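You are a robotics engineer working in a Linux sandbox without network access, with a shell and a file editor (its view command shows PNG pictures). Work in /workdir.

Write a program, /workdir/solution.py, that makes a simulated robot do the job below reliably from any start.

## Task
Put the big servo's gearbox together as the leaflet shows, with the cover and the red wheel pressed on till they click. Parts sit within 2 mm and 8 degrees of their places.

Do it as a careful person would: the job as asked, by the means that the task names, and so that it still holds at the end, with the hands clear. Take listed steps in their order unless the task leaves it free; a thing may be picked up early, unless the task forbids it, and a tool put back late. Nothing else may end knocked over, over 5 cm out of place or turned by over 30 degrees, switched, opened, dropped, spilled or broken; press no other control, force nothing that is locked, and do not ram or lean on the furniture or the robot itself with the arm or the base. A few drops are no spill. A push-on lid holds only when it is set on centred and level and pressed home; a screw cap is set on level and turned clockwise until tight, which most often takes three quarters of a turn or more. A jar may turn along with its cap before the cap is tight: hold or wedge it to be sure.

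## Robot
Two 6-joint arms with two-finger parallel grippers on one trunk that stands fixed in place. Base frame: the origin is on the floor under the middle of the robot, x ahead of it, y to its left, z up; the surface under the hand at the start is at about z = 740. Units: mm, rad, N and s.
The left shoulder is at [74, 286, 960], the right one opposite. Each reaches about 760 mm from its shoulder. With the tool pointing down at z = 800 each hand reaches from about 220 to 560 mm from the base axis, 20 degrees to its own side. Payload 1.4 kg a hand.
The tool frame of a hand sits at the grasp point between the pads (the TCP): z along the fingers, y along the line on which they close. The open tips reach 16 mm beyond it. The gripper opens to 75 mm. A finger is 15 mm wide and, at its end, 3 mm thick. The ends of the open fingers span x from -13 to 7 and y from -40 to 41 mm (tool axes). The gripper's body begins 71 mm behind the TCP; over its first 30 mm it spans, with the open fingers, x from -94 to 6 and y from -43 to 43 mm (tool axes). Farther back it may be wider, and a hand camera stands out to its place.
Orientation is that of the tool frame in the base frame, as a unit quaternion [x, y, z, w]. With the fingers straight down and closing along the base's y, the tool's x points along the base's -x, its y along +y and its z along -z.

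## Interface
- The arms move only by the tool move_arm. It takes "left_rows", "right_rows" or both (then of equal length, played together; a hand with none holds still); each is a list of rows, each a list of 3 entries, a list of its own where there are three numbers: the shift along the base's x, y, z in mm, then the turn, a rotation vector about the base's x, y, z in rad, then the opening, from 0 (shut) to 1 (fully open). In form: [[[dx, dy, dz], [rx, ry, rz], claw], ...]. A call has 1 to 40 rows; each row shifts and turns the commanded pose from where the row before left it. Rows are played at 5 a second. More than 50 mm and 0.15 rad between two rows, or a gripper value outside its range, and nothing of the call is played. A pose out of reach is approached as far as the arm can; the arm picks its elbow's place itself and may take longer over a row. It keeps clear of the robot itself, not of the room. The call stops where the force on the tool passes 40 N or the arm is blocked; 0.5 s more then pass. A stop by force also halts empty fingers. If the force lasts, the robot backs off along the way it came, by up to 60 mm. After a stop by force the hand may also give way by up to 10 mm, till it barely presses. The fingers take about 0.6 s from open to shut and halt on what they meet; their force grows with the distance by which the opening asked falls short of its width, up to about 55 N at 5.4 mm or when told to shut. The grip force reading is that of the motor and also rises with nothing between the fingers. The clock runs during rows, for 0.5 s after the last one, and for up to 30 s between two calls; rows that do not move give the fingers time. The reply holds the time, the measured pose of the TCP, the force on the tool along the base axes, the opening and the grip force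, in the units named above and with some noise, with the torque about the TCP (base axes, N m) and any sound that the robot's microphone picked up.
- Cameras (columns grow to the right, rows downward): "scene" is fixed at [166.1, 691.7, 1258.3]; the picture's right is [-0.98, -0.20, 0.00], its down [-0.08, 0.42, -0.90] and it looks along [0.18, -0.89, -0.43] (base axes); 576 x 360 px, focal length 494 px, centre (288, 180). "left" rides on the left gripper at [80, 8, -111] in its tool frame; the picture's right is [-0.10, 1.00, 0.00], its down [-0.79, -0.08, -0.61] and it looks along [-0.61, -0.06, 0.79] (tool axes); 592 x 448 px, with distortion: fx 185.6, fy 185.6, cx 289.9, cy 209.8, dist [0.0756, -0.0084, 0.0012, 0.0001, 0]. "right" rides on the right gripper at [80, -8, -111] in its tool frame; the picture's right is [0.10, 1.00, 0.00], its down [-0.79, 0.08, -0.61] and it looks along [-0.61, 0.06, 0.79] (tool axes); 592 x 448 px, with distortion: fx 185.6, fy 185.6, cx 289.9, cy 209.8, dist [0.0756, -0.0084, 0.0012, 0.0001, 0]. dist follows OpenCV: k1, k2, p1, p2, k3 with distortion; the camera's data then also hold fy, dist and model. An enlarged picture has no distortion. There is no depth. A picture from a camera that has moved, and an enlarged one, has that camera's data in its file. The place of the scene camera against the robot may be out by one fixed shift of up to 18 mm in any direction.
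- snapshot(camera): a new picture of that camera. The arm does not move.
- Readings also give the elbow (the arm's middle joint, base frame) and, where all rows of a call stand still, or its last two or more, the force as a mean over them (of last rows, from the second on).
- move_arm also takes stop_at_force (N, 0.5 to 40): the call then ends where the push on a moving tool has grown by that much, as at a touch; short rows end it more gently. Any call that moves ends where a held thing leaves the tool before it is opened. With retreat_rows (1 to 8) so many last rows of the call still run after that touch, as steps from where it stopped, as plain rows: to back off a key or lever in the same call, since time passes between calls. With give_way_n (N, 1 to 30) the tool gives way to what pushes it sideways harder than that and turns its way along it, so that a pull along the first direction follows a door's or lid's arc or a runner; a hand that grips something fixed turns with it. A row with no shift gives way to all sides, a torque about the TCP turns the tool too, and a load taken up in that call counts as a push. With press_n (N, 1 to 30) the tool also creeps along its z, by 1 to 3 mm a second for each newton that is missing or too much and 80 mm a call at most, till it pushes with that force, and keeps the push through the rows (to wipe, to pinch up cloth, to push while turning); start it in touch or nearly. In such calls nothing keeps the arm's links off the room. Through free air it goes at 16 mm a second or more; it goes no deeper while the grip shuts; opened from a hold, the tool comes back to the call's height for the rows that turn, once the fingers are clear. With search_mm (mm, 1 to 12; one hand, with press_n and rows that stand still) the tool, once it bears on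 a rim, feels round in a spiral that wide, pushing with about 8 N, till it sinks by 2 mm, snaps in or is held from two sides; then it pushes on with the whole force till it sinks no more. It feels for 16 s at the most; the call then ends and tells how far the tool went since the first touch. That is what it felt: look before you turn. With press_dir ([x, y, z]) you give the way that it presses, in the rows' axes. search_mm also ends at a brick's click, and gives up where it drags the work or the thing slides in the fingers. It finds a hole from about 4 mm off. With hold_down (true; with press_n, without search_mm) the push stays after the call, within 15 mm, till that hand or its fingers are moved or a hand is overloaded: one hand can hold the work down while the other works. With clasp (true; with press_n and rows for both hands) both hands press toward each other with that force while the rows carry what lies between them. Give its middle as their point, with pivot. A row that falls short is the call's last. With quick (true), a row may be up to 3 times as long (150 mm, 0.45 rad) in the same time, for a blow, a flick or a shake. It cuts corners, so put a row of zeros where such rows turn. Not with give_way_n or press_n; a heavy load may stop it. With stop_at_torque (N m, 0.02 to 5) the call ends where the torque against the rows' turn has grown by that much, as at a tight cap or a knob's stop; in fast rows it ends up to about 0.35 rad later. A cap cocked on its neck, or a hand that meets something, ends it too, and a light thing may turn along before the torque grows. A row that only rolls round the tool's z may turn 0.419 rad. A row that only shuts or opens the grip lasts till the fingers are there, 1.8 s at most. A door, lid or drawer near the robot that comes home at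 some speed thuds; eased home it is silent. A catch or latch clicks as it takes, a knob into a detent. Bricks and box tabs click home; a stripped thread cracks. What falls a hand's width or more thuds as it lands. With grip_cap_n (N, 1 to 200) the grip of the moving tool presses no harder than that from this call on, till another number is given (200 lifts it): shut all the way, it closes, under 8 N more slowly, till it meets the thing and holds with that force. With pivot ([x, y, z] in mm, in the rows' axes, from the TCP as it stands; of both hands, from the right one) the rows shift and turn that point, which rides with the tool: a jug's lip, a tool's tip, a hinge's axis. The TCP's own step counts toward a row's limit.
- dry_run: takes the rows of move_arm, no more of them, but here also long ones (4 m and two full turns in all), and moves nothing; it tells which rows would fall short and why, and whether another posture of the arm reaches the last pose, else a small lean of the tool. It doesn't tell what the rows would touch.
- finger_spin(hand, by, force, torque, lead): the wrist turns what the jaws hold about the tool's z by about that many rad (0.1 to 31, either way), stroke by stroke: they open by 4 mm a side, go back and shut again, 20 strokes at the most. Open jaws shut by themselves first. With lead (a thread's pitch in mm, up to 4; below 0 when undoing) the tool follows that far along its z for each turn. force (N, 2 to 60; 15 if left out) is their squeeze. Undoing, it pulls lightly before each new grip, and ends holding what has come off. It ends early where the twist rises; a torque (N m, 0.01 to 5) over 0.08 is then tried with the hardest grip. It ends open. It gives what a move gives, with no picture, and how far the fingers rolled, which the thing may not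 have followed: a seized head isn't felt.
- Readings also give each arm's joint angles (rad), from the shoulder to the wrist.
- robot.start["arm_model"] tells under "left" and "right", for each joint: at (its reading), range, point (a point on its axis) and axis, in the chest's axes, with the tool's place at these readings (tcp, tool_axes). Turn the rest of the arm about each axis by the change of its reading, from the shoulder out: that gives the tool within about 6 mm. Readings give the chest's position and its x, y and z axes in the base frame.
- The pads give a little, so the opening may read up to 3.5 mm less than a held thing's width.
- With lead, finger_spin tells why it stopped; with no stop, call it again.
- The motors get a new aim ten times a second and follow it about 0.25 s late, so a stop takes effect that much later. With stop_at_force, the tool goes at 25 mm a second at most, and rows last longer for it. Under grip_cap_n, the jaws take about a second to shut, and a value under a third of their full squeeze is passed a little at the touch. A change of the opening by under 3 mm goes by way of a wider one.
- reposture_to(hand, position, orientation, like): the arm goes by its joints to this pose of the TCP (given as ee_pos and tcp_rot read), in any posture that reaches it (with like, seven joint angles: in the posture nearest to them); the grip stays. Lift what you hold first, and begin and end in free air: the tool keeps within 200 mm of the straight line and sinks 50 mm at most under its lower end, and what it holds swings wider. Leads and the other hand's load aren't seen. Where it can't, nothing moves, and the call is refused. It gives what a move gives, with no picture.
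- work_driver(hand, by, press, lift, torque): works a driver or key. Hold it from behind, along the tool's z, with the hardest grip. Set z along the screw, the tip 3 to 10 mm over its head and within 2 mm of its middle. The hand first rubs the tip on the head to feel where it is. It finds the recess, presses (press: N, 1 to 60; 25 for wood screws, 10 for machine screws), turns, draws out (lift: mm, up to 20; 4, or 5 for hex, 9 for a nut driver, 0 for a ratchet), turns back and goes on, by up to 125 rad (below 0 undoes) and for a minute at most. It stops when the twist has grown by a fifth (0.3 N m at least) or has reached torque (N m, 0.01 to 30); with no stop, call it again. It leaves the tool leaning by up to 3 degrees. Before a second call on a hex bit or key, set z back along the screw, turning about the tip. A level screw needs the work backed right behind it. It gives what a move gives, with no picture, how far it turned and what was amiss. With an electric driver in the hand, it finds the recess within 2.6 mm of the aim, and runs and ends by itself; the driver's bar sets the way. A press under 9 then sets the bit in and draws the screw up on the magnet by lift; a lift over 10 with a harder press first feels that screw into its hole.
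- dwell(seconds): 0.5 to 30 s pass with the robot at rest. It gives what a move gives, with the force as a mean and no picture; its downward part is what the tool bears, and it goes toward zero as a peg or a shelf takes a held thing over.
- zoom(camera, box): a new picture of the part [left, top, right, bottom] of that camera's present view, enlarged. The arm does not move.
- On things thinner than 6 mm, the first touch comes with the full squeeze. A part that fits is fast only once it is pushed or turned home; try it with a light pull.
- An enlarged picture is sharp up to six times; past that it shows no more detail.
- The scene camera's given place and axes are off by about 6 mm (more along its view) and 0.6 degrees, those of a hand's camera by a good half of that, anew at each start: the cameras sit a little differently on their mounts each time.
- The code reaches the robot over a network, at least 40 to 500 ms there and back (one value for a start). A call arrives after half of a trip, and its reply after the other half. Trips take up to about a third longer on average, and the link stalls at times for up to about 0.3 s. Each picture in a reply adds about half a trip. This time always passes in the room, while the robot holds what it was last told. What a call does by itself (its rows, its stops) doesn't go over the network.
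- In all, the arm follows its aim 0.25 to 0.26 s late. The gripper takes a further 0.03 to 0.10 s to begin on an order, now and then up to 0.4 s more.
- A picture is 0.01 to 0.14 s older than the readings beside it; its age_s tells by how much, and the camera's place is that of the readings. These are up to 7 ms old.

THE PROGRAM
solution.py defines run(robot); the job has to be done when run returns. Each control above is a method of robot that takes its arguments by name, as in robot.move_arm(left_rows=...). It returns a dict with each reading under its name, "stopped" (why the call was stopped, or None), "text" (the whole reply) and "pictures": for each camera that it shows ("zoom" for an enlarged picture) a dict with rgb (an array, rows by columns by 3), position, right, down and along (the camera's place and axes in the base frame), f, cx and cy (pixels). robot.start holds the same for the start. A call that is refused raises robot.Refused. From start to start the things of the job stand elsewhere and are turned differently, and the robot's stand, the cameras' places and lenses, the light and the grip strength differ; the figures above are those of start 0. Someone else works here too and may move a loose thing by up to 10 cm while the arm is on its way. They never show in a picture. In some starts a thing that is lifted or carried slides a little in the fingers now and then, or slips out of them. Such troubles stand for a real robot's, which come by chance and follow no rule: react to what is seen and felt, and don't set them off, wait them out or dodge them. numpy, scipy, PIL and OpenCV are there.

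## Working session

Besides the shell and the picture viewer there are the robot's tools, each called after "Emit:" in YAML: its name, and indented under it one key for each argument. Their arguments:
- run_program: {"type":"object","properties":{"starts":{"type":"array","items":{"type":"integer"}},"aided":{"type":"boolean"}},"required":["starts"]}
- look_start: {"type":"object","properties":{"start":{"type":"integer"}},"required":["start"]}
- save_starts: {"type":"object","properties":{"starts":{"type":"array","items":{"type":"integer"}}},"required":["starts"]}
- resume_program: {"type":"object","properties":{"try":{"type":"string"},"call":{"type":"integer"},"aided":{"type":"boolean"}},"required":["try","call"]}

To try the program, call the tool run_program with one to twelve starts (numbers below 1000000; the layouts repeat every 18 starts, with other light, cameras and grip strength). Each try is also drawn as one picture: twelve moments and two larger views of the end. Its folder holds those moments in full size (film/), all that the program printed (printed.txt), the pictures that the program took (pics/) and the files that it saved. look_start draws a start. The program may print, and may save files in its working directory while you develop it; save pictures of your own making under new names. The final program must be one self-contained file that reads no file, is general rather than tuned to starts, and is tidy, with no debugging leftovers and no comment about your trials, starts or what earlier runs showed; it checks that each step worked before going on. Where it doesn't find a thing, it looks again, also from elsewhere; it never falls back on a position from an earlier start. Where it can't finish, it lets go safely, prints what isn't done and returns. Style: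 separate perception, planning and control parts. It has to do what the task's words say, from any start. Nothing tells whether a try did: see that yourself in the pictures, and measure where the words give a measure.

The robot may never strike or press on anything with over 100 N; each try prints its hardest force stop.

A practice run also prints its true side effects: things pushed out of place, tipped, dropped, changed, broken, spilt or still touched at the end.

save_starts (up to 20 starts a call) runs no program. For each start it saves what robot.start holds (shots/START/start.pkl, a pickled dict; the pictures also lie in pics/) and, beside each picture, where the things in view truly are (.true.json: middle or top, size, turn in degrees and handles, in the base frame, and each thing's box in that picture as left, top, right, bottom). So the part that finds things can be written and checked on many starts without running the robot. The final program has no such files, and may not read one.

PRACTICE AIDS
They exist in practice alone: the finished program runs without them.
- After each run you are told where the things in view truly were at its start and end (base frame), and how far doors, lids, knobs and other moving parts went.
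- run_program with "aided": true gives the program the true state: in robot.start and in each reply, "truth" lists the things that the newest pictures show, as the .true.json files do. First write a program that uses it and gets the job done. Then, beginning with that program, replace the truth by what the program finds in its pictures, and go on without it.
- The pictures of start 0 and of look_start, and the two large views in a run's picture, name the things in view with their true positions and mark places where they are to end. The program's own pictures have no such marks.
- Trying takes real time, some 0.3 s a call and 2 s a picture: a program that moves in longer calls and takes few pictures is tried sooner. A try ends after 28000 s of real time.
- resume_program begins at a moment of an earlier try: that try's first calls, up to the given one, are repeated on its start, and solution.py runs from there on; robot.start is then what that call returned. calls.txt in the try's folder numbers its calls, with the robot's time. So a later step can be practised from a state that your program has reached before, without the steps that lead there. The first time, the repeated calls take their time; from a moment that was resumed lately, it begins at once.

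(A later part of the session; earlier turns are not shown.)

```bash
cd /workdir && cat src/g_search.py src/h_planner.py src/i_fitter.py
```

```text
# ======================================================================================
# Perception: searching the bench
# ======================================================================================

def ramp(values, low, high):
    return np.clip((values - low) / (high - low), 0, 1)


class TopView:
    """A view redrawn from straight above, with how much each cell looks like each material."""

    STEP = 2.0
    CELLS = np.stack(np.meshgrid(np.arange(130, 660, STEP), np.arange(-420, 421, STEP), indexing="ij"), -1)
    CORE = (np.abs(CELLS - [360, -30]) < [170, 230]).all(-1)
    LEVEL = BENCH + 10
    FOOTPRINTS = {"servo": (56, 32), "cover": (36, 20), "red wheel": (15,), "output gear": (14,), "nylon gear": (13,)}

    def __init__(self, view, others=()):
        self.view, self.others = view, others
        picture, into_camera = view.picture, inverse(view.camera)
        clear = np.full(picture.rgb.shape[:2], 255, np.uint8)
        for model, place in [(view.fingers, view.tool), *others]:
            for solid in model.solids:
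                corners = picture.project(apply(into_camera @ place, solid.points)).clip(-5000, 5000)
                cv2.fillConvexPoly(clear, cv2.convexHull(corners.astype(np.int32)), 0)
        cells, eye = np.dstack([self.CELLS, np.full(self.CORE.shape, self.LEVEL)]), view.camera[:3, 3]
        points = apply(into_camera, cells)
        pixels = picture.project(points).astype(np.float32)
        self.seen = (cv2.remap(cv2.erode(clear, np.ones((5, 5))), pixels, None, cv2.INTER_NEAREST) > 0) & (unit(points)[..., 2] > 0.45)
        self.seen &= PLATFORM.hit(eye - [6, 0, 0], cells[:, 0] - eye)[:, None] > 1
        rgb = cv2.remap(picture.rgb, pixels, None, cv2.INTER_LINEAR) + 4
        sample = rgb[self.seen & self.CORE] if (self.seen & self.CORE).sum() > 500 else rgb[self.seen]
        rgb = np.where(self.seen[..., None], rgb / np.median(sample, 0), 1) if len(sample) else np.ones_like(rgb)
        red, green, blue = np.moveaxis(rgb, -1, 0)
        light, colour = rgb.mean(-1), np.ptp(rgb, axis=-1) / rgb.max(-1)
        grey = ramp(colour, 0.35, 0.2)
        bare = self.seen * grey * ramp(light, 0.72, 0.82) * ramp(light, 1.35, 1.25) + 1e-4
        local = cv2.GaussianBlur(bare * light, (0, 0), 9) / cv2.GaussianBlur(bare, (0, 0), 9)
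        self.blue = ramp(red / blue, 0.6, 0.4)
        self.looks = {"servo": np.maximum(ramp(light, 0.78, 0.62) * grey, 0.5 * self.blue),
                      "cover": ramp(light, 0.68, 0.5) * grey,
                      "red wheel": ramp(green / red, 0.48, 0.32) * ramp(red, 0.3, 0.45),
                      "output gear": ramp(blue / green, 0.75, 0.55) * ramp(green / red, 0.55, 0.68),
                      "nylon gear": cv2.dilate(ramp(light / local, 1.06, 1.14) * grey * self.seen, np.ones((2, 2)))}
        self.paper = self.seen & (cv2.blur(red / blue, (2, 2)) > 1.05) & (light > 1.08) & (colour < 0.25)
        self.cluttered = np.where(self.seen, 1 - ramp(light, 0.58, 0.74) * ramp(light / local, 1.14, 1.06) * grey, 0.4)

    def _mean(self, values, size, yaw, inner=None, outer=0.0):
        """The mean of values over a footprint that is grown by outer, less the one that is grown by inner."""
        span = np.arange(-int((np.hypot.reduce(size) + outer) / self.STEP) - 1, 0) * self.STEP
        x, y = np.meshgrid(*[np.r_[span, 0, -span[::-1]]] * 2, indexing="ij")
        x, y = x * np.cos(yaw) + y * np.sin(yaw), y * np.cos(yaw) - x * np.sin(yaw)
        beyond = np.hypot(x, y) - size[0] if len(size) == 1 else np.maximum(np.abs(x) - size[0], np.abs(y) - size[1])
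        kernel = (beyond <= outer) & (True if inner is None else beyond > inner)
        return cv2.filter2D(values.astype(np.float32), -1, (kernel / kernel.sum()).astype(np.float32))

    def leaflets(self):
        """The cells that are under or behind a large sheet of paper."""
        paper = cv2.morphologyEx(self.paper.astype(np.uint8), cv2.MORPH_OPEN, np.ones((3, 3)))
        sheets = np.zeros_like(paper)
        for contour in cv2.findContours(paper, cv2.RETR_EXTERNAL, cv2.CHAIN_APPROX_SIMPLE)[0]:
            if cv2.minEnclosingCircle(contour)[1] * self.STEP > 25:
                cv2.fillConvexPoly(sheets, cv2.convexHull(contour), 1)
        return np.maximum.accumulate(cv2.morphologyEx(sheets, cv2.MORPH_CLOSE, np.ones((1, 75))), 0) > 0

    def candidates(self, model, allowed=True, count=4):
        """Upright poses where a patch of the model's size and colour lies on the bare bench, the likeliest first."""
        size, looks = self.FOOTPRINTS[model.name], self.looks[model.name]
        yaws = [0.0] if len(size) == 1 else np.arange(0, np.pi, np.pi / 24)
        scores = np.array([self._mean(looks, size, yaw) - self._mean(self.cluttered, size, yaw, 6, 14) for yaw in yaws])
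        score = scores.max(0) * allowed
        if model is SERVO:
            score *= ramp(self._mean(self.blue, (55,), 0), 0.01, 0.04)
        found = []
        while len(found) < count and score.max() > 0.15:
            cell = np.unravel_index(score.argmax(), score.shape)
            found.append((upright([*self.CELLS[cell], BENCH], yaws[scores[:, cell[0], cell[1]].argmax()]), score[cell]))
            score[np.linalg.norm(self.CELLS - self.CELLS[cell], axis=-1) < 1.5 * size[-1] + 10] = 0
        return found


NEEDED_MERIT = {"servo": 1.1, "cover": 1.35, "red wheel": 0.9, "output gear": 0.9, "nylon gear": 1.45}


def on_bench(view, place):
    """The upright pose on the bench that lies in the same line of sight as place."""
    eye = view.camera[:3, 3]
    ray = place[:3, 3] - eye
    return upright(eye + ray * (BENCH - eye[2]) / ray[2], yaw_of(place))


class Bench:
    """Knows where the leaflets stand, whose printed parts are not to be reached for, and where a part was sought in vain."""

    LEAN = 0.45

    def __init__(self):
        self.covered = np.zeros(TopView.CORE.shape, bool)
        self.distance = np.full(TopView.CORE.shape, np.inf)
        self.misses = []

    def note(self, views, others):
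        for view in views:
            self.covered |= TopView(view, others).leaflets()
        outside, inside = (cv2.distanceTransform(mask.astype(np.uint8), cv2.DIST_L2, 5) for mask in (~self.covered, self.covered))
        self.distance = (outside - inside) * TopView.STEP

    def allowed(self, part):
        """The cells where the part may lie."""
        misses = sum(np.linalg.norm(TopView.CELLS - place[:2, 3], axis=-1) < 25 for one, place in self.misses if one is part)
        return (self.distance > 8) & (misses < 2)

    def room(self, points):
        """How far the points stay in front of the leaflets, which lean back."""
        cells = np.clip(((points[:, :2] - TopView.CELLS[0, 0]) / TopView.STEP).astype(int), 0, np.array(self.distance.shape) - 1)
        return (self.distance[cells[:, 0], cells[:, 1]] + self.LEAN * (points[:, 2] - BENCH)).min()


def search(views, model, others=(), allowed=True):
    """The likeliest pose of a model on the allowed cells of the bench in any of the views, or None."""
    plain, best, found = model.plain(), NEEDED_MERIT[model.name], None
    for view in views:
        for guess, score in TopView(view, others).candidates(model, allowed):
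            for turn in (0, np.pi) if model is COVER else (0,):
                if score + 1 > best:
                    fit = view.fit(plain, [guess @ upright(0, turn)], others, (15, 15, 15, 0.04, 0.04, 0.1), 16)
                    merit = score + fit.share * min(fit.count / 80, 1)
                    if merit > best:
                        best, found = merit, on_bench(view, view.camera @ fit.place) if fit.share > 0.7 else guess
    return found


def bare_spots(views, others, room):
    """The cells of the bench that have so much bare room around them."""
    tops = [TopView(view, others) for view in views]
    bare = np.any([top.seen & (top.cluttered < 0.5) for top in tops], 0)
    bare &= ~np.any([top.seen & (top.cluttered > 0.5) for top in tops], 0)
    bare = cv2.medianBlur(bare.astype(np.uint8), 3)
    return TopView.CELLS[cv2.distanceTransform(bare, cv2.DIST_L2, 5) * TopView.STEP > room]


def servo_sighting(view, guess):
    """The servo's fit near the guess, and how much the motor's brass pinion favours either end for it."""
    fits = [view.fit(SERVO, [guess @ upright(0, turn)], (), (15, 15, 15, 0.06, 0.06, 0.1), 20) for turn in (0, np.pi)]
    fit = max(fits, key=lambda one: one.share)
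    pixels = view.picture.project(apply(fit.place, [[MOTOR_PINION, 0, DECK + 3], [-MOTOR_PINION, 0, DECK + 3]]))
    here, opposite = view.picture.sample(CHANNEL_NAMES.index("brass"), pixels[None], 2.0)[0]
    if opposite - here > 20:
        fit = view.fit(SERVO, [view.camera @ fit.place @ upright(0, np.pi)], (), (15, 15, 15, 0.06, 0.06, 0.1), 4)
    return fit if fit.share > 0.7 and abs(opposite - here) > 20 else None


def measure(view, model, guess, others, slack):
    """The pose of a part that lies near the guess, or None if it is not there."""
    if slack > 6:
        rough = view.fit(model.plain(), [guess], others, (6, 6, 6, 0.02, 0.02, 0.15), slack)
        if rough.share < 0.25:
            return None
        guess, slack = view.camera @ rough.place, 2.5
    fit = view.fit(model, view.along_sight(guess, (0, -4, 4)), others, (4, 4, 4, 0.02, 0.02, 0.1), slack, 0.8)
    return view.camera @ fit.place if fit.share > 0.6 else None


# ======================================================================================
# Planning: which arm takes a part, and how it holds it
# ======================================================================================

def grasp_pose(grip, place, yaw, pitch):
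    """The tool pose that holds a part between the fingertips, with the hand turned as near to yaw as the grip allows."""
    turn = yaw - yaw_of(place)
    if grip.turn is not None:
        turn -= wrap(turn - grip.turn, np.pi)
    return place @ hand_pose([0, 0, grip.tips + 3 + 4 * abs(pitch)], turn, pitch) @ pose([-PAD_MIDDLE, 0, 3 - FINGERTIP])


class Move:
    """An arm takes a part with this grip, pitch and yaw, and sets it down at spot, or in its seat if that is None.

    A move without an arm says that there is none.
    """

    def __init__(self, cost, arm=None, grip=None, pitch=0.0, yaw=0.0, final_yaw=0.0, spot=None):
        self.cost, self.arm, self.grip, self.spot = cost, arm, grip, spot
        self.pitch, self.yaw, self.final_yaw = pitch, yaw, final_yaw

    def over(self, place, height):
        """The tool pose so high above the grasp of the part at place."""
        return pose([0, 0, height]) @ grasp_pose(self.grip, place, self.yaw, self.pitch)


def hand_points(opening):
    """Points on the fingers, the gripper's body and the camera, in the tool frame."""
    body = np.mgrid[-94:7:25, -43:44:43, -71:-70].reshape(3, -1).T
    camera = np.mgrid[20:106:17, -30:31:20, -115:-84:30].reshape(3, -1).T
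    return np.vstack([solid.along_edges(5) for solid in fingers(opening).solids] + [body, camera])


class Planner:
    PITCHES = (0.0, -0.12, -0.24, 0.18, -0.36, 0.36, -0.48, -0.6, -0.72)
    SEAT_COSTS = {0.0: 0, -0.12: 0, -0.24: 0, -0.36: 0.5, -0.48: 4, -0.6: 9}
    TURNS = np.radians(sorted(range(-100, 101, 20), key=abs))
    DETOUR, REPEAT = 7.0, 1.5

    def __init__(self, calibration, bench):
        self.calibration, self.bench = calibration, bench
        self.arms, self.tries = [], []

    def note_try(self, arm, part, place, yaw):
        """Makes it less likely that the same hold is tried at the same place again."""
        self.tries.append((arm, part, place[:3, 3], yaw))

    def _tried(self, arm, part, place, yaw):
        return sum(one is arm and thing is part and np.linalg.norm(where - place[:3, 3]) < 20 and abs(wrap(turn - yaw)) < 0.3
                   for one, thing, where, turn in self.tries)

    @staticmethod
    def _strain(arm, tool):
        """How badly the arm can be steered at this pose: with a straight elbow, near a joint's stop or near the platform."""
        joints = arm.joints_for(tool)
        if joints is None:
            return np.inf
        margin, room = arm.chain.margin(joints), arm.platform_room(joints)
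        if margin < 0.1 or room < 5:
            return np.inf
        return (max(1.15 - joints[ELBOW], 0) / 0.3) ** 2 + (max(0.3 - margin, 0) / 0.15) ** 2 + (max(20 - room, 0) / 5) ** 2

    def _crowding(self, arm, part, place, tool, points, obstacles):
        """How near the hand comes to other things, and how much of the part they hide from its camera."""
        points, eye = apply(tool, points), (tool @ self.calibration.mount(arm.side))[:3, 3]
        outline = corners_of(part.model, place)
        room, hidden = np.clip(self.bench.room(points), 4, 18), PLATFORM.hit(eye - [10, 0, 0], outline - eye) < 1
        for model, where in obstacles:
            if np.linalg.norm(where[:2, 3] - place[:2, 3]) < model.radius + 130:
                local, local_eye, local_outline = (apply(inverse(where), p) for p in (points, eye, outline))
                for solid in model.solids:
                    room = min(room, solid.distance(local))
                    hidden |= solid.hit(local_eye, local_outline - local_eye) < 1
        if room < 2 or points[:, 2].min() < outline[:, 2].min() + 0.5:
            return np.inf
        return ((18 - room) / 6) ** 2 + 8 * hidden.mean()

    def _holds(self, part, place, obstacles, grips, pitch_costs):
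        """The lowest cost and the yaw for it, for each arm and each way in which the part can sit in its hand."""
        best = {}
        for arm, grip in itertools.product(self.arms, grips):
            points, heading = hand_points(grip.opening), arm.heading(place[:3, 3])
            yaws = heading + self.TURNS if part.round else yaw_of(place) + grip.turn + np.array([0, np.pi])
            for pitch, (k, yaw) in itertools.product(pitch_costs, enumerate(yaws)):
                tool, way = grasp_pose(grip, place, yaw, pitch), (arm, grip, pitch, 0 if part.round else k)
                lowest = best.get(way, (np.inf,))[0]
                cost = pitch_costs[pitch] + (pitch / 0.3) ** 2 / 2 + (wrap(yaw - heading) / 2) ** 2
                cost += 3 * grip.tight + self.REPEAT * self._tried(arm, part, place, yaw)
                if cost < lowest:
                    cost += self._strain(arm, tool)
                if cost < lowest:
                    cost += self._crowding(arm, part, place, tool, points, obstacles)
                if cost < lowest:
                    best[way] = cost, yaw
        return best

    @staticmethod
    def _join(sources, targets, weight, spot=None):
        moves = [Move(cost + weight * targets[way][0], *way[:3], yaw, targets[way][1], spot)
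                 for way, (cost, yaw) in sources.items() if way in targets]
        return min(moves, key=lambda move: move.cost, default=Move(np.inf))

    def plan(self, part, place, obstacles, spots):
        """The next move: into the seat, or to one of the bare spots if the part is much better taken from there."""
        pitches = dict.fromkeys(self.PITCHES, 0)
        sources = self._holds(part, place, obstacles, part.grips, pitches)
        seats = self._holds(part, self.calibration.servo @ part.seat, (), part.grips[:1], self.SEAT_COSTS)
        best = self._join(sources, seats, 2)
        if sources and best.cost > self.DETOUR + self._join(sources, sources, 0).cost + self._join(seats, seats, 1).cost:
            grips = part.grips[:1] if best.cost < 2 * self.DETOUR else part.grips
            for spot, yaw in itertools.product(self._choose(spots()), (0.0,) if part.round else np.arange(8) * np.pi / 4):
                there = upright([*spot, BENCH], yaw)
                holds = self._holds(part, there, obstacles, grips, pitches)
                move = self._join(sources, holds, 1, there)
                move.cost += self._join(holds, seats, 2).cost + self.DETOUR
                best = min(best, move, key=lambda one: one.cost)
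        return best

    def _choose(self, spots):
        """Of the spots that are well clear of the platform, the handiest for both arms and the one for each of them."""
        spots = spots[spots[:, 0] > PLATFORM.points[:, 0].max() + 120]
        if not len(spots):
            return []
        strain = np.array([np.abs(np.linalg.norm(spots - arm.chain.points[0][:2], axis=1) - 330) for arm in self.arms])
        return spots[np.unique([(np.array(share) @ strain ** 2).argmin() for share in ((1, 1), (1, 0.15), (0.15, 1))])]


# ======================================================================================
# Control: putting a held part into its seat
# ======================================================================================

class Fitter:
    """Lowers a held part onto the servo by eye, and presses it home if it snaps."""

    SHIFTS = [(0, 0), (0, 0), (0.9, 0), (-0.9, 0), (0, 0.9), (0, -0.9)]

    def __init__(self, arm, part, watch, yaw):
        self.arm, self.part, self.watch, self.yaw = arm, part, watch, yaw
        self.tolerance = np.array([np.inf, np.inf, np.inf, 0.45, 0.45, np.inf if part.round else 0.6])

    @property
    def height(self):
        return self.watch.relative[2, 3]

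    def tool_for(self, height, shift=None):
        """The tool pose that holds the part over its seat or, with a shift, on the shoulder's arc through its gate.

        The part leans so that the arc leaves it level just short of home.
        """
        above = self.watch.servo @ pose([self.part.x, 0, height])
        swing = self.arm.jacobian(above[:3, 3])[:, SHOULDER]
        swing /= swing[2]
        above[:3, :3] = rot_matrix(swing[3:] * (self.part.touch + 3 - self.part.home)) @ above[:3, :3]
        if shift is not None:
            above = pose(swing[:3] * [1, 1, 0] * (height - self.part.gate)) @ above @ pose([*shift, 0])
        if self.part.round:
            turn = wrap(self.yaw - hand_yaw(above @ inverse(self.watch.in_hand)))
            above = above @ upright(0, turn - wrap(turn, self.part.model.period))
        return above @ inverse(self.watch.in_hand)

    def approach(self):
        self.arm.go(self.arm.within_reach(self.tool_for(self.part.touch + 34)))
        self.watch.look()
        self.arm.go(self.tool_for(self.part.touch + 17), step=12)
        self.watch.look()

    def gate(self, shift):
        """The pose in which the part passes its gate."""
        yaw = yaw_of(self.watch.relative) if self.part.round else 0
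        return self.watch.servo @ upright([self.part.x + shift[0], shift[1], self.part.gate], yaw)

    def align(self, shift):
        """Nudges the wrist until the shoulder's arc would take the part through its gate. True if it would."""
        for allowed in (1.2, 1.4, 1.6, 2, 2.5):
            miss = self.arm.miss(self.watch.in_hand, self.gate(shift))[1] / self.tolerance
            if not self.part.touch + 0.5 < self.height < self.part.touch + 14 or miss.max() > 16:
                break
            if miss.max() < allowed:
                return True
            self.arm.steer(self.watch.in_hand, self.gate(shift), self.tolerance)
            self.watch.look()
        return False

    def enter(self, shift):
        """Steers the part over its gate and lowers it. True once it has passed."""
        for _ in range(3):
            self.arm.go(self.tool_for(self.part.touch + 7, shift), step=6, free=False)
            self.watch.look()
            if self.align(shift):
                break
            self.back_off()
        else:
            return False
        for beyond in (0.014, 0.024):
            turns = self.arm.miss(self.watch.in_hand, self.gate(shift))[0]
            self.arm.ease(np.eye(6)[SHOULDER] * (max(turns[SHOULDER], 0) + beyond))
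            self.watch.look()
            if self.height < self.part.gate - 2.2:
                return True
        return False

    def back_off(self):
        self.arm.go(pose([0, 0, max(self.part.touch + 17 - self.height, 8)]) @ self.arm.tool, step=6, free=False)
        self.watch.look(afresh=True)

    def sink(self):
        """Slides the part down its guide, rocking it where it catches. True once it rests on its seat."""
        shoves, lowest = [4, 5, 6, 7, 8], self.part.home + (3.0 if self.part.snaps else 1.5)
        for _ in range(12):
            before, point = self.height, self.watch.place[:3, 3]
            if before < lowest:
                return True
            self.arm.lower(point, min(before - self.part.home + 1, 6))
            self.watch.look()
            if before - self.height < 0.7 and self.height > lowest:
                if not shoves:
                    break
                x, y = (self.gate((0, 0)) - self.watch.place)[:2, 3]
                self.arm.wiggle(point, 2.0, shoves.pop(0), np.arctan2(y, x) + np.array([0, np.pi / 2]))
                self.watch.look()
        return False

    def fit(self):
        self.approach()
        for shift in self.SHIFTS:
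            if self.enter(shift) and self.sink():
                if self.part.snaps:
                    self.arm.press(self.watch.place[:3, 3], (10, 17, 21, 24, 27))
                return
            self.back_off()
        raise Stuck(f"the {self.part.name} does not go into its seat")


def press_from_above(arm, part, place):
    """Presses on a part that lies free in its seat, with the tips of the shut fingers."""
    top = apply(place, [part.button, 0, part.model.height])
    tips = pose([PAD_MIDDLE, 0, FINGERTIP])
    over = pose(top + [0, 0, 30], arm.tool[:3, :3]) @ inverse(tips)
    arm.go(over)
    arm.squeeze()
    arm.go(pose([0, 0, -22]) @ over, step=6)
    arm.steer(tips, pose(top + [0, 0, 6], arm.tool[:3, :3]), np.array([np.inf, 3, np.inf, 1.5, 1.5, np.inf]))
    arm.touch_down(top, 20)
    arm.press(top, (10, 17, 22, 26, 30, 34))
    arm.go(pose([0, 0, 25]) @ over, step=12, opening=part.grips[0].opening)
```

```bash
cd /workdir && cat src/j_job.py; cat tools/t_like.py; cat tools/debug.py
```

```text
# ======================================================================================
# Control: the job
# ======================================================================================

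class Job:
    PARKING = (260, 400, 980)
    STATIONS = [((295, 170, 1010), 0.0, -0.25), ((290, 150, 980), -0.2, 0.1), ((400, 200, 960), -0.7, -0.15),
                ((330, 260, 980), 0.2, -0.25)]
    TRAVEL = 100.0
    ATTEMPTS = 12

    def __init__(self, robot):
        self.calibration = Calibration(robot.start)
        self.eyes = Eyes(robot, self.calibration)
        self.arms = [Arm(robot, side, self.calibration) for side in SIDES]
        self.bench = Bench()
        self.planner = Planner(self.calibration, self.bench)
        self.troubles = (Trouble, robot.Refused, np.linalg.LinAlgError)
        self.fitted, self.places, self.origins, self.views, self.parked = [], {}, {}, [], set()
        self.assembly, self.watch = SERVO, None

    @property
    def fixtures(self):
        return [] if self.calibration.servo is None else [(self.assembly, self.calibration.servo)]

    # ---- getting about

    def rise(self, arm, height=BENCH + TRAVEL + 26):
        if arm.tool[2, 3] < height - 3:
            arm.go(arm.within_reach(pose([0, 0, height - arm.tool[2, 3]]) @ arm.tool), step=25)
        if arm.aim_unsure:
            arm.reset_aim()

    def park(self, arm):
        if arm not in self.parked:
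            self.rise(arm)
            position = np.multiply(self.PARKING, [1, arm.sign, 1])
            arm.go(hand_pose(position, arm.heading(position)))
            self.parked.add(arm)

    def call_up(self, arm):
        """Gets the other arm out of the way and this one clear of the bench."""
        for other in self.arms:
            if other is not arm:
                self.park(other)
        self.parked.discard(arm)
        self.rise(arm)

    def face_servo(self, arm, turn, height, pitch):
        """Takes the open hand over the servo, or as near to that as it comfortably reaches."""
        above = self.calibration.servo[:3, 3] + [0, 0, height]
        outward = (above - arm.chain.points[0]) * [1, 1, 0]
        above -= unit(outward) * max(np.linalg.norm(outward) - 480, 0)
        self.call_up(arm)
        arm.go(arm.within_reach(hand_pose(above, arm.heading(above) + turn, pitch)), opening=FULL_OPENING)

    # ---- finding things

    def survey(self, station):
        """Looks at the bench from above with both hands."""
        position, yaw, pitch = station
        for arm in sorted(self.arms, key=lambda one: one.sign * one.tool[1, 3]):
            self.rise(arm)
            self.parked.discard(arm)
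            arm.go(arm.within_reach(hand_pose(np.multiply(position, [1, arm.sign, 1]), arm.sign * yaw, pitch)), opening=FULL_OPENING)
        self.views = [self.eyes.ahead(arm) for arm in self.arms]

    def find_servo(self):
        for station in self.STATIONS * 2:
            self.survey(station)
            for arm, wide in zip(self.arms, self.views):
                guess = search([wide], SERVO)
                if guess is not None:
                    view = self.eyes.close(arm, corners_of(SERVO, guess), 20)
                    fit = servo_sighting(view, guess)
                    if fit is not None:
                        self.calibration.add(arm.side, view.joints, fit, True)
            if self.calibration.servo is not None:
                return
        raise NotFound("the servo is not found")

    def calibrate(self, arm):
        """Looks at the servo from several sides, to learn where this hand truly is. True if that has worked."""
        knows_mount, sightings = False, 0
        for stance in ((0, 135, 0), (1, 115, 0), (-1, 110, 0), (0, 110, -0.35), (0.5, 150, -0.2), (-0.5, 130, -0.2)):
            self.face_servo(arm, *stance)
            knows_mount = knows_mount or self.eyes.learn_mount(arm)
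            slack = 12 if sightings else 35
            view = self.eyes.close(arm, corners_of(SERVO, self.calibration.servo), slack)
            sightings += self.eyes.learn_servo(view, slack)
            if knows_mount and sightings == 4:
                break
        return knows_mount and sightings >= 2

    def note_parts(self):
        self.bench.note(self.views, self.fixtures)
        for part in PARTS[len(self.fitted):]:
            found = search(self.views, part.model, self.fixtures, self.bench.allowed(part))
            self.places[part] = self.places.get(part) if found is None else found

    def find(self, part):
        for _ in range(2):
            for station in self.STATIONS:
                if self.places[part] is None:
                    self.survey(station)
                    self.note_parts()
            if self.places[part] is not None:
                return self.places[part]
            self.bench.misses.clear()
        raise NotFound(f"the {part.name} is not found")

    def bare_spots(self, part):
        self.survey(self.STATIONS[0])
        return bare_spots(self.views, self.fixtures, part.model.radius + 22)

    def look_at(self, arm, part, slack):
        """Measures a part from close by."""
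        expected, self.places[part] = self.places[part], None
        view = self.eyes.close(arm, corners_of(part.model, expected), slack + 6)
        seen = measure(view, part.model, expected, self.fixtures, slack)
        if seen is None:
            self.bench.misses.append((part, expected))
            raise Lost(f"the {part.name} is not where it was")
        self.places[part] = levelled(seen)
        return self.places[part]

    def seated(self, arm, part):
        """Looks whether the part sits in its seat, from other sides too if it does not seem to."""
        for stance in (None, (0.7, 125, -0.1), (-0.7, 125, -0.1)):
            if stance:
                self.face_servo(arm, *stance)
            servo = self.calibration.servo
            view = self.eyes.close(arm, apply(servo, Watch.BODY), 25)
            fit = view.fit(self.assembly, [servo], [(part.model, servo @ part.seat)], (3, 3, 3, 0.005, 0.005, 0.02), 8, 0.7)
            servo = view.camera @ fit.place if fit.share > 0.5 else servo
            place = measure(view, part.model, servo @ part.seat, [(self.assembly, servo)], 20 if stance else 4)
            if place is not None:
                self.places[part] = levelled(place)
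                miss = inverse(servo @ part.seat) @ place
                if np.linalg.norm(miss[:2, 3]) < 2 and miss[2, 3] < 3 and tilt_of(miss) < 0.1:
                    return True
        return False

    # ---- handling a part

    def line_up(self, part, move, height, tolerance):
        """Steers the open fingers to that height over their grasp. Returns the turns of the joints that are left."""
        for allowed in (1.5, 1.5, 2, 3):
            place = self.look_at(move.arm, part, 4)
            held = inverse(move.over(place, height)) @ place
            turns, miss = move.arm.miss(held, place)
            if (miss < allowed * tolerance).all():
                return turns
            move.arm.steer(held, place, tolerance)
        raise Stuck(f"the fingers do not get round the {part.name}")

    def reach_for(self, part, move):
        """Brings the open fingers down on either side of the part."""
        arm, place = move.arm, self.places[part]
        rim = part.model.height - move.grip.tips + 6 if move.grip.tight else 0
        self.call_up(arm)
        arm.go(*(arm.within_reach(move.over(place, height)) for height in (self.TRAVEL, 50 + rim)), opening=move.grip.opening)
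        arm.go(move.over(self.look_at(arm, part, 22), rim + 14), step=15)
        arm.go(move.over(self.look_at(arm, part, 7), rim + 1), step=8, free=False)
        if move.grip.tight:
            turns = self.line_up(part, move, rim - 7, np.array([np.inf, np.inf, np.inf, 0.6, 0.6, 1.0]))
            arm.ease(np.eye(6)[SHOULDER] * (turns[SHOULDER] + 0.014))
            arm.lower(arm.tool[:3, 3], 4)
            self.line_up(part, move, 0, np.array([np.inf, 2, np.inf, 4, 4, np.inf]))
        else:
            self.line_up(part, move, 0, np.array([np.inf, 0.8, np.inf, 1.5, 1.2, np.inf if part.round else 1.5]))

    def pick(self, part, move):
        arm = move.arm
        self.reach_for(part, move)
        place, self.places[part] = self.places[part], None
        if place[2, 3] < BENCH + 20:
            self.origins[part] = place[:2, 3], move.yaw
        arm.squeeze()
        if not move.grip.holds(arm.width):
            raise Lost(f"the fingers have missed the {part.name}")
        in_hand = inverse(arm.tool) @ place
        in_hand[1, 3] = 0
        self.watch, arm.heard = Watch(self.eyes, arm, part.model, in_hand, self.assembly), ""
        self.rise(arm, BENCH + self.TRAVEL + arm.tool[2, 3] - place[2, 3])
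        self.watch.look_at_part()

    def let_go(self, arm):
        """Opens the fingers a little and draws them straight up."""
        self.watch = None
        arm.release(arm.width + 11)
        arm.go(arm.within_reach(pose([0, 0, 40]) @ arm.tool), step=12)

    def put_down(self, part, spot, yaw):
        """Sets the held part on the bench, with the hand turned to yaw if it can be."""
        arm, to_tool = self.watch.arm, inverse(self.watch.in_hand)
        tools = [upright([*spot, BENCH], turn - hand_yaw(to_tool)) @ to_tool for turn in (yaw, arm.heading(spot))]
        tool = min(tools, key=lambda one: arm.joints_for(one) is None)
        self.rise(arm, tool[2, 3] + self.TRAVEL)
        arm.go(arm.within_reach(pose([0, 0, self.TRAVEL]) @ tool), arm.within_reach(pose([0, 0, 12]) @ tool), step=30)
        arm.touch_down(self.watch.place[:3, 3], 24)
        self.places[part] = upright([*self.watch.place[:2, 3], BENCH], yaw_of(self.watch.place))
        self.let_go(arm)

    def secure(self, arm, part):
        """True if the part, which no hand holds, is in its seat and, where it has a catch, has been heard to snap in."""
        for presses_left in (2, 1, 0):
            if not self.seated(arm, part):
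                break
            if arm.snapped or not part.snaps:
                return True
            if presses_left:
                press_from_above(arm, part, self.places[part])
        return False

    def carry_out(self, part, move):
        """True if the move has left the part in its seat."""
        self.planner.note_try(move.arm, part, self.places[part], move.yaw)
        self.pick(part, move)
        if move.spot is not None:
            self.put_down(part, move.spot[:2, 3], move.final_yaw)
            return False
        self.planner.note_try(move.arm, part, self.calibration.servo @ part.seat, move.final_yaw)
        Fitter(move.arm, part, self.watch, move.final_yaw).fit()
        self.let_go(move.arm)
        return self.secure(move.arm, part)

    def recover(self, part, move):
        """Puts back the part if it is still held, or looks where it has gone. True if that is its seat."""
        arm, carried = move.arm, self.watch is not None
        if carried and arm.loaded:
            self.put_down(part, *self.origins[part])
            return False
        self.watch = None
        arm.grip(move.grip.opening, 3)
        self.rise(arm)
        if self.places[part] is None:
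            self.places[part] = search([self.eyes.wide(arm)], part.model, self.fixtures, self.bench.allowed(part))
        return carried and self.places[part] is None and self.secure(arm, part)

    def attempt(self, part):
        """Moves the part once. True if it has ended in its seat."""
        place = self.find(part)
        others = [(other.model, self.places[other]) for other in PARTS[len(self.fitted) + 1:] if self.places[other] is not None]
        move = self.planner.plan(part, place, self.fixtures + others, lambda: self.bare_spots(part))
        if move.arm is None:
            print(f"no hand can take the {part.name} where it seems to lie")
            self.bench.misses.append((part, place))
            self.places[part] = None
            return False
        try:
            return self.carry_out(part, move)
        except self.troubles as trouble:
            print(trouble)
            return self.recover(part, move)

    def do(self):
        self.find_servo()
        nearer_first = sorted(self.arms, key=lambda one: -one.sign * self.calibration.servo[1, 3])
        self.planner.arms = [arm for arm in nearer_first if self.calibrate(arm) or self.calibrate(arm)]
        self.note_parts()
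        for part in PARTS:
            if not any(self.attempt(part) for _ in range(self.ATTEMPTS)):
                raise Stuck(f"the {part.name} could not be fitted")
            self.fitted.append(part)
            self.assembly = assembled(self.fitted)

    def finish(self):
        """Sets down whatever is still held and takes both hands out of the way."""
        for arm in self.arms:
            if arm.loaded:
                arm.touch_down(arm.tool[:3, 3], 160)
                self.let_go(arm)
        for arm in self.arms:
            self.park(arm)


def run(robot):
    job = Job(robot)
    try:
        job.do()
        print("The gearbox is together.")
    except job.troubles as trouble:
        print(f"Stopped: {trouble}. Not fitted: {', '.join(part.name for part in PARTS if part not in job.fitted)}.")
    try:
        job.finish()
    except job.troubles as trouble:
        print(f"The hands could not be parked: {trouble}.")
exec(open('/workdir/tools/dev.py').read())
class Likeness:
    STEP, REACH = 0.2, 8
    def __init__(self, picture, model, place, hiding):
        centre = apply(place, [0, 0, model.height / 2])
        span = np.arange(-model.radius - 4, model.radius + 4, self.STEP * model.radius / 14)
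        self.points = centre + np.dstack([*np.meshgrid(span, span), np.zeros((len(span),) * 2)])
        rays = self.points.reshape(-1, 3)
        part, other = (np.min([solid.hit(inverse(t)[:3, 3], rays @ t[:3, :3]) for solid, t in bodies], 0).reshape(len(span), -1) for bodies in (model.at(place), hiding))
        inner = np.s_[self.REACH:-self.REACH, self.REACH:-self.REACH]
        self.mask = cv2.erode((part < other).astype(np.uint8), np.ones((3, 3))) * cv2.erode((part < other).astype(np.uint8) | np.isinf(other), np.ones((9, 9)))
        self.mask = self.mask[inner]
        self.template = self.detail(picture)[inner]
    def detail(self, picture):
        patch = np.log(picture.sample(0, picture.project(self.points)) + 10)
        detail = cv2.GaussianBlur(patch, (0, 0), 1) - cv2.GaussianBlur(patch, (0, 0), 3)
        return detail / np.sqrt(cv2.GaussianBlur(detail ** 2, (0, 0), 4) + 0.015 ** 2)
    def scores(self, picture):
        return cv2.matchTemplate(self.detail(picture), self.template, cv2.TM_CCORR_NORMED, mask=self.mask)
import time
for d in sys.argv[2:]:
  R=Run(d)
  for name in sys.argv[1].split(','):
    L=None; out=[]; M=model_of(name)
    for e in R.M:
        if e['model']!=name: continue
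        if tuple(e['spread'])==Watch.LOOSE and not any(m=='deck' for m,_,_ in e['others']):
            pic,oth=R.replay(e); t=time.time(); L=Likeness(pic,M,e['place'],oth); ref=e['place']; out.append('REF')
        if tuple(e['spread'])==Watch.FIRM and L is not None:
            S=L.scores(R.pic(e['call'])); v,u=np.unravel_index(S.argmax(),S.shape); far=np.hypot(*np.mgrid[-8:9,-8:9])>3.5
            f=refine(R.pic(e['call']),M.solids,ref,R.replay(e)[1],Watch.FIRM,[3,2],spacing=M.spacing)
            out.append((f"{S[8,8]:.2f}/{S[far].max():.2f}"+(f"({u-8},{v-8})" if (u,v)!=(8,8) else '')+f" s{f.share:.2f}").replace('0.','.'))
    print(d[-8:],name[:5],'|'.join(out[:26]))


# ---- development only ----
import pickle, time as _time
np.set_printoptions(precision=2, suppress=True, linewidth=200)
_LOG = []
_print = print
_TR = open('trace.txt', 'w')
def print(*a):
    _print(*a, file=_TR, flush=True)
    if not str(a[0]).lstrip().startswith('#') or 'pop' in str(a) or 'stopped' in str(a) or 'thud' in str(a) or globals().get('LOUD'): _print(*a)
_match = match
_N = [0]
VERBOSE = 0
def match(picture, model, guesses, others, spread, slack, enough=0.85):
    t = _time.process_time()
    fit = _match(picture, model, guesses, others, spread, slack, enough)
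    _LOG.append(dict(kind='match', call=getattr(picture, 'call', 0), model=model.name, guesses=guesses, others=[(s.material, s.points, p) for s, p in others], spread=spread, slack=slack,
                     place=fit.place, share=fit.share, count=fit.count, weight=fit.weight))
    if VERBOSE: print(f"   fit#{getattr(picture, 'call', 0)} {model.name} share {fit.share:.2f} n {fit.count} moved", offset(guesses[0], fit.place) * [1, 1, 1, 57.3, 57.3, 57.3], f"{_time.process_time() - t:.1f}s")
    return fit
_pinit = Picture.__init__
def _pinit2(self, data):
    _pinit(self, data); self.call = _N[0]
Picture.__init__ = _pinit2
class Spy:
    def __init__(self, robot, first=0):
        self.robot = robot; self.start = robot.start; self.Refused = robot.Refused; _N[0] = first; self.truth = {}
        _LOG.append(dict(kind='start', call=first, reply={k: v for k, v in robot.start.items() if k != 'pictures'}))
        for t in robot.start.get('truth', []): self.truth[t['name']] = t
    def __getattr__(self, name):
        def call(**kw):
            r = getattr(self.robot, name)(**kw); _N[0] += 1
            for t in r.get('truth', []) or []: self.truth[t['name']] = t
            _LOG.append(dict(kind=name, call=_N[0], kw=kw, reply={k: v for k, v in r.items() if k != 'pictures'}))
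            if 'out of reach' in r['text']: print(f"   #{_N[0]} stopped short:", [l for l in r['text'].splitlines() if 'out of reach' in l][0][-90:])
            if r.get('stopped'): print(f"   #{_N[0]} stopped:", r['stopped'])
            for line in r['text'].splitlines():
                if any(w in line.lower() for w in ('sound', 'heard', 'click', 'thud')): print(f"   #{_N[0]} text:", line)
            return r
        return call
def flush():
    pickle.dump(_LOG, open('log.pkl', 'wb'))
def dg(a, b):
    return offset(a, b) * [1, 1, 1, 57.3, 57.3, 57.3]
import io as _io, base64 as _b64, zlib as _zlib
class _P(pickle.Pickler):
    def persistent_id(self, o):
        if isinstance(o, Spy): return ('robot', '')
        if isinstance(o, (type, Model)) or type(o).__name__ in ('Part', 'function'):
            for k, v in globals().items():
                if v is o and k[0] != '_' and getattr(o, '__module__', __name__) == __name__: return ('global', k)
        if isinstance(o, Part): return ('part', PARTS.index(o))
        if isinstance(o, type) and o.__name__ == 'Refused': return ('refused', '')
        if isinstance(o, np.ndarray) and o.size > 200000: return ('none', '')
def checkpoint(obj):
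    with open(f'state_{_N[0]}.pkl', 'wb') as f: _P(f).dump((_N[0], obj))
def restore(robot):
    class U(pickle.Unpickler):
        def persistent_load(self, p): return PARTS[p[1]] if p[0] == 'part' else robot if p[0] == 'robot' else robot.Refused if p[0] == 'refused' else None if p[0] == 'none' else globals()[p[1]]
    n, obj = U(_io.BytesIO(_zlib.decompress(_b64.b64decode(_STATE)))).load(); _N[0] = n
    return obj

def _trace(cls, name, after):
    inner = getattr(cls, name)
    def outer(self, *a, **k):
        r = inner(self, *a, **k); after(self, r, *a, **k); return r
    setattr(cls, name, outer)
_ACT = []
for _m in ('go', 'creep', 'ease', 'wiggle', 'push', 'grip'):
    _trace(Arm, _m, lambda s, r, *a, _m=_m, **k: _ACT.append(_m + (f"{a[1]:.0f}={s.force[2]:.0f}" if _m == 'push' else '')))
def _looked(w, r=None, *a, **k):
    x = [p.x for p in PARTS if p.model is w.model][0]; rel = w.relative; sh = [f"{e['share']:.2f}" for e in _LOG[-4:] if e['kind'] == 'match' and e['call'] == _N[0]]
    print(f"#{_N[0]} {w.model.name[:5]} {','.join(_ACT):12s}", *(['rel', rel[:3, 3] - [x, 0, 0], 'tilt', np.degrees(rel[2, :2]).round(1), f'yaw {np.degrees(yaw_of(rel)):.1f}'] if r is not None else []), f'F {w.arm.force[2]:.0f} held', dg(pose(rotation=DOWN), w.in_hand)[:3], np.degrees(w.in_hand[:2, 2]).round(1), f'w {w.arm.width}', *sh); _ACT.clear()
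_trace(Watch, 'look', _looked); _trace(Watch, 'look_at_part', _looked)

def _shares(): return ' '.join(f"{e['share']:.2f}" for e in _LOG[-8:] if e['kind'] == 'match' and e['call'] == _N[0])
def _planned(p, m, part, place, *a):
    if m.arm: print(f"#{_N[0]} PLAN {part.name} at {place[:2,3].round()} yaw {np.degrees(yaw_of(place)):.0f} tilt {np.degrees(tilt_of(place)):.0f}: {m.arm.side} grip {m.grip.width} cost {m.cost:.1f} pitch {m.pitch} yaw {np.degrees(m.yaw):.0f}->{np.degrees(m.final_yaw):.0f}", '' if m.spot is None else f'RELAY {m.spot[:2,3]} {np.degrees(yaw_of(m.spot)):.0f}'); _ACT.clear()
_trace(Planner, 'plan', _planned)
def _at(j, r, arm, part, slack):
    print(f"#{_N[0]}  at {r[:3,3].round(1)} in tool {(inverse(arm.tool)@r)[:3,3].round(1)} {_shares()}"); _ACT.clear()
_trace(Job, 'look_at', _at)
_trace(Job, 'calibrate', lambda j, r, arm: print(f"#{_N[0]} calibrated {arm.side}", (j.calibration.errors[arm.side] * ([1e3] * 6 + [1] * 3 + [1e3] * 3)).round(), j.calibration.servo[:3, 3].round(), f"{np.degrees(yaw_of(j.calibration.servo)):.0f} n {len(j.calibration.sightings)}"))
def _seated(j, r, arm, part):
    m = [e for e in _LOG[-6:] if e['kind'] == 'match']; print(f"#{_N[0]} SEATED {part.name} {r} t {arm.reply['time']:.0f}", dg(m[-2]['place'] @ part.seat, m[-1]['place']).round(1), _shares())
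_trace(Job, 'seated', _seated)
_attempt = Job.attempt
def _attempt2(self, part):
    checkpoint(self); return _attempt(self, part)
Job.attempt = _attempt2
_run = run
def run(robot):
    robot = Spy(robot)
    try:
        if '_STATE' not in globals(): return _run(robot)
        job = restore(robot)
        for part in PARTS[len(job.fitted):]:
            if not any(job.attempt(part) for _ in range(job.ATTEMPTS)): break
            job.fitted.append(part); job.assembly = assembled(job.fitted)
        job.finish()
    finally: flush()
```

```bash
cd /workdir && cat tools/dev.py; ls runs | tail -20; grep -n "nylon" runs/042_start109/trace.txt | head -70
```

```text
import glob,json,pickle,sys
for _f in sorted(glob.glob('/workdir/src/[a-y]_*.py')): exec(compile(open(_f).read(),_f,'exec'))
np.set_printoptions(precision=2,suppress=True,linewidth=220)
def loadpic(f):
    d=json.load(open(f[:-4]+'.json')); d['rgb']=cv2.imread(f)[:,:,::-1]; return Picture(d)
def draw(pic,items,s=2,crop=None):
    im=cv2.resize((255*(pic.rgb/255)**0.8).astype(np.uint8)[:,:,::-1],None,fx=s,fy=s,interpolation=cv2.INTER_CUBIC); U=[]
    for k,(S,T,O) in enumerate(items):
        E=Edges(pic,S,T,O); uv=E.seen(T)[0]; U.append(uv)
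        for u in uv: cv2.circle(im,tuple(((u+.5)*s-.5).round().astype(int)),1,[(0,255,0),(255,0,255),(0,255,255)][k%3],-1)
    if crop:
        c=(np.vstack(U).mean(0)*s).astype(int); im=np.pad(im,((crop,crop),(crop,crop),(0,0)))[c[1]:c[1]+2*crop,c[0]:c[0]+2*crop]
    return im
def tile(ims,cols,out='/workdir/view/a.png'):
    h=max(i.shape[0] for i in ims); w=max(i.shape[1] for i in ims)
    ims=[np.pad(i,((0,h-i.shape[0]),(0,w-i.shape[1]),(0,0))) for i in ims]; ims+=[ims[0]*0]*(-len(ims)%cols)
    cv2.imwrite(out,np.vstack([np.hstack(ims[i:i+cols]) for i in range(0,len(ims),cols)]))
def dpoints(E,S,S2,eye):
    dP=np.zeros((len(E),3))
    for o in np.unique(E.owner):
        m=E.owner==o; A,B=S[o],S2[o]
        if isinstance(A,Cog):
            a=A.outline(eye,1)[0]; b=B.outline(eye,1)[0]; k=np.linalg.norm(E.points[m][:,None]-a,axis=2).argmin(1); dP[m]=(b-a)[k]; continue
        if np.allclose(A.points,B.points): continue
        a=A.points[A.ends[:,0]]; b=A.points[A.ends[:,1]]; P=E.points[m][:,None]
        t=np.clip(((P-a)*(b-a)).sum(2)/((b-a)**2).sum(1),0,1); e=np.linalg.norm(a+t[...,None]*(b-a)-P,axis=2).argmin(1); t=t[np.arange(len(e)),e][:,None]
        D=B.points-A.points; dP[m]=D[A.ends[e,0]]*(1-t)+D[A.ends[e,1]]*t
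    return dP
def bundle(make,G,free,views,its=8,reach=lambda i:3,sg=1.0,spread=(30,30,30,.1,.1,.1)):
    """views: dicts with pic, T, group (shared pose), arg, others, anchor"""
    G0=dict(G); groups=sorted({v['group'] for v in views}); n=len(free)
    for it in range(its):
        H=np.zeros((n+6*len(groups),)*2); b=np.zeros(len(H)); H[:n,:n]=np.eye(n)/sg**2; b[:n]=np.array([G0[k]-G[k] for k in free])/sg**2*0.1; st=[]; cache={}
        for gi,g in enumerate(groups):
            v=[v for v in views if v['group']==g][0]; W=np.diag(1/np.square(v.get('spread',spread))); sl=slice(n+6*gi,n+6*gi+6); H[sl,sl]+=W; b[sl]+=W@offset(v['T'],v.setdefault('anchor',v['T']))
        for v in views:
            a=v.get('arg'); 
            if a not in cache: cache[a]=(make(G,a),[make({**G,k:G[k]+0.01},a) for k in free])
            S,Sd=cache[a]; T=v['T']; E=Edges(v['pic'],S,T,v.get('others',()),v.get('spacing',1.0)); L=reach(it); tg,nn,s=E.search(T,L)
            r=((tg-E.seen(T)[0])*nn).sum(1); Jp=E.jacobian(T,nn); J=np.zeros((len(E),len(H))); gi=groups.index(v['group']); J[:,n+6*gi:n+6*gi+6]=Jp
            for j in range(n): J[:,j]=(Jp[:,:3]*dpoints(E,S,Sd[j],inverse(T)[:3,3])).sum(1)/0.01
            sc=max(L/3,0.7); w=(s>2)/(1+(r/sc)**2)**2/sc**2*0.25; H+=J.T@(J*w[:,None]); b+=J.T@(w*r); st.append((np.median(np.abs(r[s>2])),np.mean((s>2)&(np.abs(r)<1.2))))
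        d=np.linalg.solve(H,b)
        for k,x in zip(free,d): G[k]=float(G[k]+x)
        for v in views: gi=groups.index(v['group']); v['T']=nudged(v['T'],d[n+6*gi:n+6*gi+6])
    print({k:round(x,2) for k,x in G.items()}); print(np.array(st).T); return G
class Run:
    def __init__(s,d):
        s.d=glob.glob(f'/workdir/runs/{d}*')[0]; s.L=pickle.load(open(s.d+'/log.pkl','rb'))
        f=sorted([x for x in glob.glob(s.d+'/pics/*.png') if not x.split('/')[-1].startswith('000_')],key=lambda x:int(x.split('/')[-1].split('_')[0]))
        calls=[e['call'] for e in s.L if e['kind'] in('zoom','snapshot')]
        s.files=dict(zip(calls,f[-len(calls):])); s.M=[e for e in s.L if e['kind']=='match']
    def pic(s,call): return loadpic(s.files[call])
    def replay(s,e): return s.pic(e['call']),[(solid_of(m,p),T) for m,p,T in e['others']]
    def overlay(s,call,sc=1.5,crop=None):
        items=[]
        for e in s.M:
            if e['call']==call and e['model']!='fingers': items.append((model_of(e['model']).solids,e['place'],s.replay(e)[1]))
        im=draw(s.pic(call),items,sc,crop if items else None); cv2.putText(im,str(call),(4,16),0,0.6,(0,255,255),1); return im
_SC={}
def solid_of(m,p):
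    k=(m,p.tobytes())
    if k not in _SC: _SC[k]=Solid(m,p)
    return _SC[k]
def model_of(name):
    return [m for m in globals().values() if isinstance(m,Model) and m.name==name][0]
def load_state(f):
    class U(pickle.Unpickler):
        def persistent_load(self,p): return PARTS[p[1]] if p[0]=='part' else None if p[0] in('robot','none','refused') else globals()[p[1]]
        def find_class(self,m,n): return globals()[n] if n in globals() and m.startswith(('<','__main')) else super().find_class(m,n)
    return U(open(f,'rb')).load()[1]
def run_view(R,call,C=None):
    if C is None:
        if not hasattr(R,'job'): R.job=load_state(sorted(glob.glob(R.d+'/state_*.pkl'))[0])
        C=R.job.calibration
    side=[e for e in R.L if e['kind'] in('zoom','snapshot') and e['call']==call][0]['kw']['camera']
    rp=[e for e in R.L if e['kind'] in('move_arm','dwell','start') and e['call']<call][-1]['reply']
    q=C.chains[side].blend(tool_reading(rp,side),np.array(rp[side+'_joint angles'])[JOINTS])
    return View(R.pic(call),side,q,rp[side+'_grip_width'],C)
def top_image(tv):
    v=tv.view; pix=v.picture.project(apply(inverse(v.camera),np.dstack([tv.CELLS,np.full(tv.CORE.shape,750)]))).astype(np.float32)
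    return (cv2.remap(v.picture.rgb,pix,None,1)*tv.seen[...,None]).astype(np.uint8)[:,:,::-1].copy()
038_start64
038_start71
039_start41
040_start41
041_start41
041_start50
041_start54
041_start60
042_start100
042_start101
042_start102
042_start103
042_start104
042_start105
042_start106
042_start107
042_start108
042_start109
042_start110
042_start111
3:#52 PLAN nylon gear at [365. 130.] yaw -1 tilt 0: left grip 10.9 cost 0.1 pitch 0.0 yaw -29->-32 
8:#74 nylon grip,go      F -2 held [  2.54  -0.03 -21.39] [-0.2 -0.1] w 7.8 0.66
9:#77 nylon go           rel [ 1.94  0.18 98.82] tilt [-0.1 -0.7] yaw -88.5 F -1 held [  0.96   0.33 -19.69] [-2.1  0.4] w 7.8 0.51 0.63 0.92
10:#81 nylon go           rel [ 2.58  1.41 76.9 ] tilt [ 1.2 -0.4] yaw -90.5 F -0 held [  0.98   0.32 -19.68] [-2.1  0.4] w 7.8 0.58 0.56 0.91
11:#84 nylon go           rel [ 0.19 -0.87 68.65] tilt [ 1.4 -0.6] yaw -89.7 F 0 held [  0.98   0.31 -19.67] [-2.1  0.4] w 7.8 0.59 0.61 0.90
12:#88 nylon creep,creep,creep rel [-2.71 -1.22 68.55] tilt [ 1.4 -1.4] yaw -89.8 F -0 held [  0.99   0.31 -19.67] [-2.1  0.4] w 7.8 0.60 0.59 0.89
13:#91 nylon creep,creep  rel [-1.3  -2.37 68.74] tilt [ 1.7 -0.9] yaw -89.8 F -0 held [  0.99   0.3  -19.66] [-2.1  0.4] w 7.8 0.60 0.59 0.90
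14:#93 nylon ease         rel [-0.54 -1.06 64.3 ] tilt [ 1.1 -0.5] yaw -89.7 F 4 held [  0.99   0.31 -19.67] [-2.1  0.4] w 7.8 0.63 0.64 0.88
15:#95 nylon ease         rel [-0.51 -1.08 64.15] tilt [ 1.1 -0.6] yaw -89.8 F 6 held [  0.99   0.31 -19.66] [-2.1  0.4] w 7.8 0.60 0.61 0.88
16:the nylon gear is not seen in the hand
17:#111 PLAN nylon gear at [359. 129.] yaw 2 tilt 0: left grip 10.9 cost 0.1 pitch 0.0 yaw -50->-52 
22:#131 nylon grip,go      F -2 held [  0.38  -0.18 -21.87] [-0.5  0.5] w 7.6 0.74
23:#135 nylon go           rel [  3.26  -2.45 100.02] tilt [ 1.5 -0.2] yaw -88.2 F -1 held [ -1.34   0.38 -19.79] [-1.9  0.1] w 7.6 0.43 0.57 0.92
24:#138 nylon go           rel [ 2.33 -2.32 82.05] tilt [ 1.9 -0.9] yaw -90.2 F 1 held [ -1.31   0.37 -19.78] [-1.9  0.1] w 7.6 0.57 0.56 0.88
25:#141 nylon go           rel [ 1.87 -1.18 69.37] tilt [ 1.5 -0.7] yaw -89.7 F 1 held [ -1.34   0.36 -19.79] [-1.9  0.1] w 7.6 0.56 0.57 0.90
26:the nylon gear is not seen in the hand
27:#161 PLAN nylon gear at [356. 127.] yaw 3 tilt 0: left grip 10.9 cost 0.1 pitch 0.0 yaw -10->-12 
31:#176 nylon grip,go      F -2 held [  3.3   -0.   -21.31] [-0.1  0.5] w 8.3 0.68
32:#179 nylon go           rel [ 2.08 -0.06 97.42] tilt [ 0.1 -0.1] yaw -88.6 F -0 held [  2.48   0.29 -20.58] [-2.   0.2] w 8.3 0.55 0.61 0.90
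33:#182 nylon go           rel [ 3.12  1.42 76.37] tilt [ 1.1 -0.7] yaw -89.9 F -0 held [  2.5    0.27 -20.56] [-2.   0.2] w 8.3 0.57 0.60 0.79
34:#185 nylon go           rel [ 0.15 -2.6  70.26] tilt [ 1.6 -0.9] yaw -89.9 F 0 held [  2.49   0.26 -20.57] [-2.   0.2] w 8.3 0.61 0.63 0.86
35:#189 nylon creep,creep,creep rel [-2.99 -2.69 70.09] tilt [ 1.5 -1.7] yaw -90.1 F -0 held [  2.5    0.26 -20.56] [-2.   0.2] w 8.3 0.65 0.64 0.93
36:#191 nylon creep        rel [-1.06 -2.06 70.51] tilt [ 1.4 -1.2] yaw -90.1 F -1 held [  2.5    0.27 -20.56] [-2.   0.2] w 8.3 0.61 0.65 0.91
37:#193 nylon ease         rel [ 0.03 -0.07 64.21] tilt [ 0.6 -0.8] yaw -90.1 F 4 held [  2.51   0.26 -20.56] [-2.   0.2] w 8.3 0.61 0.64 0.88
38:#195 nylon ease         rel [ 0.01 -0.09 64.2 ] tilt [ 0.6 -0.8] yaw -90.3 F 6 held [  2.52   0.24 -20.55] [-2.   0.2] w 8.3 0.62 0.64 0.88
39:#198 nylon go           rel [ 0.11  0.32 73.57] tilt [ 0.3 -2. ] yaw -91.0 F -2 held [  3.22  -0.07 -21.7 ] [-1.7  1.5] w 8.3 0.65 0.87
40:#201 nylon go           rel [ 1.06 -3.64 70.81] tilt [ 1.5 -0.9] yaw -89.1 F 1 held [  3.23  -0.   -21.7 ] [-1.7  1.5] w 8.3 0.61 0.62 0.91
41:#204 nylon creep,creep  rel [-1.63 -2.51 70.6 ] tilt [ 1.2 -1.6] yaw -89.1 F -1 held [  3.23  -0.01 -21.7 ] [-1.7  1.5] w 8.3 0.66 0.65 0.89
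42:#206 nylon ease         rel [ 0.4   1.08 56.17] tilt [-0.4 -0.8] yaw -89.3 F -1 held [  3.23  -0.03 -21.69] [-1.7  1.5] w 8.3 0.66 0.69 0.89
43:#208 nylon ease         rel [ 0.26  0.89 52.06] tilt [-0.5 -0.8] yaw -89.6 F 5 held [  3.3   -0.09 -21.64] [-1.7  1.5] w 7.8 0.71 0.86
44:#215 SEATED nylon gear True t 386 [0.  0.5 0.7 0.  0.1 0.4] 0.87 0.99
```

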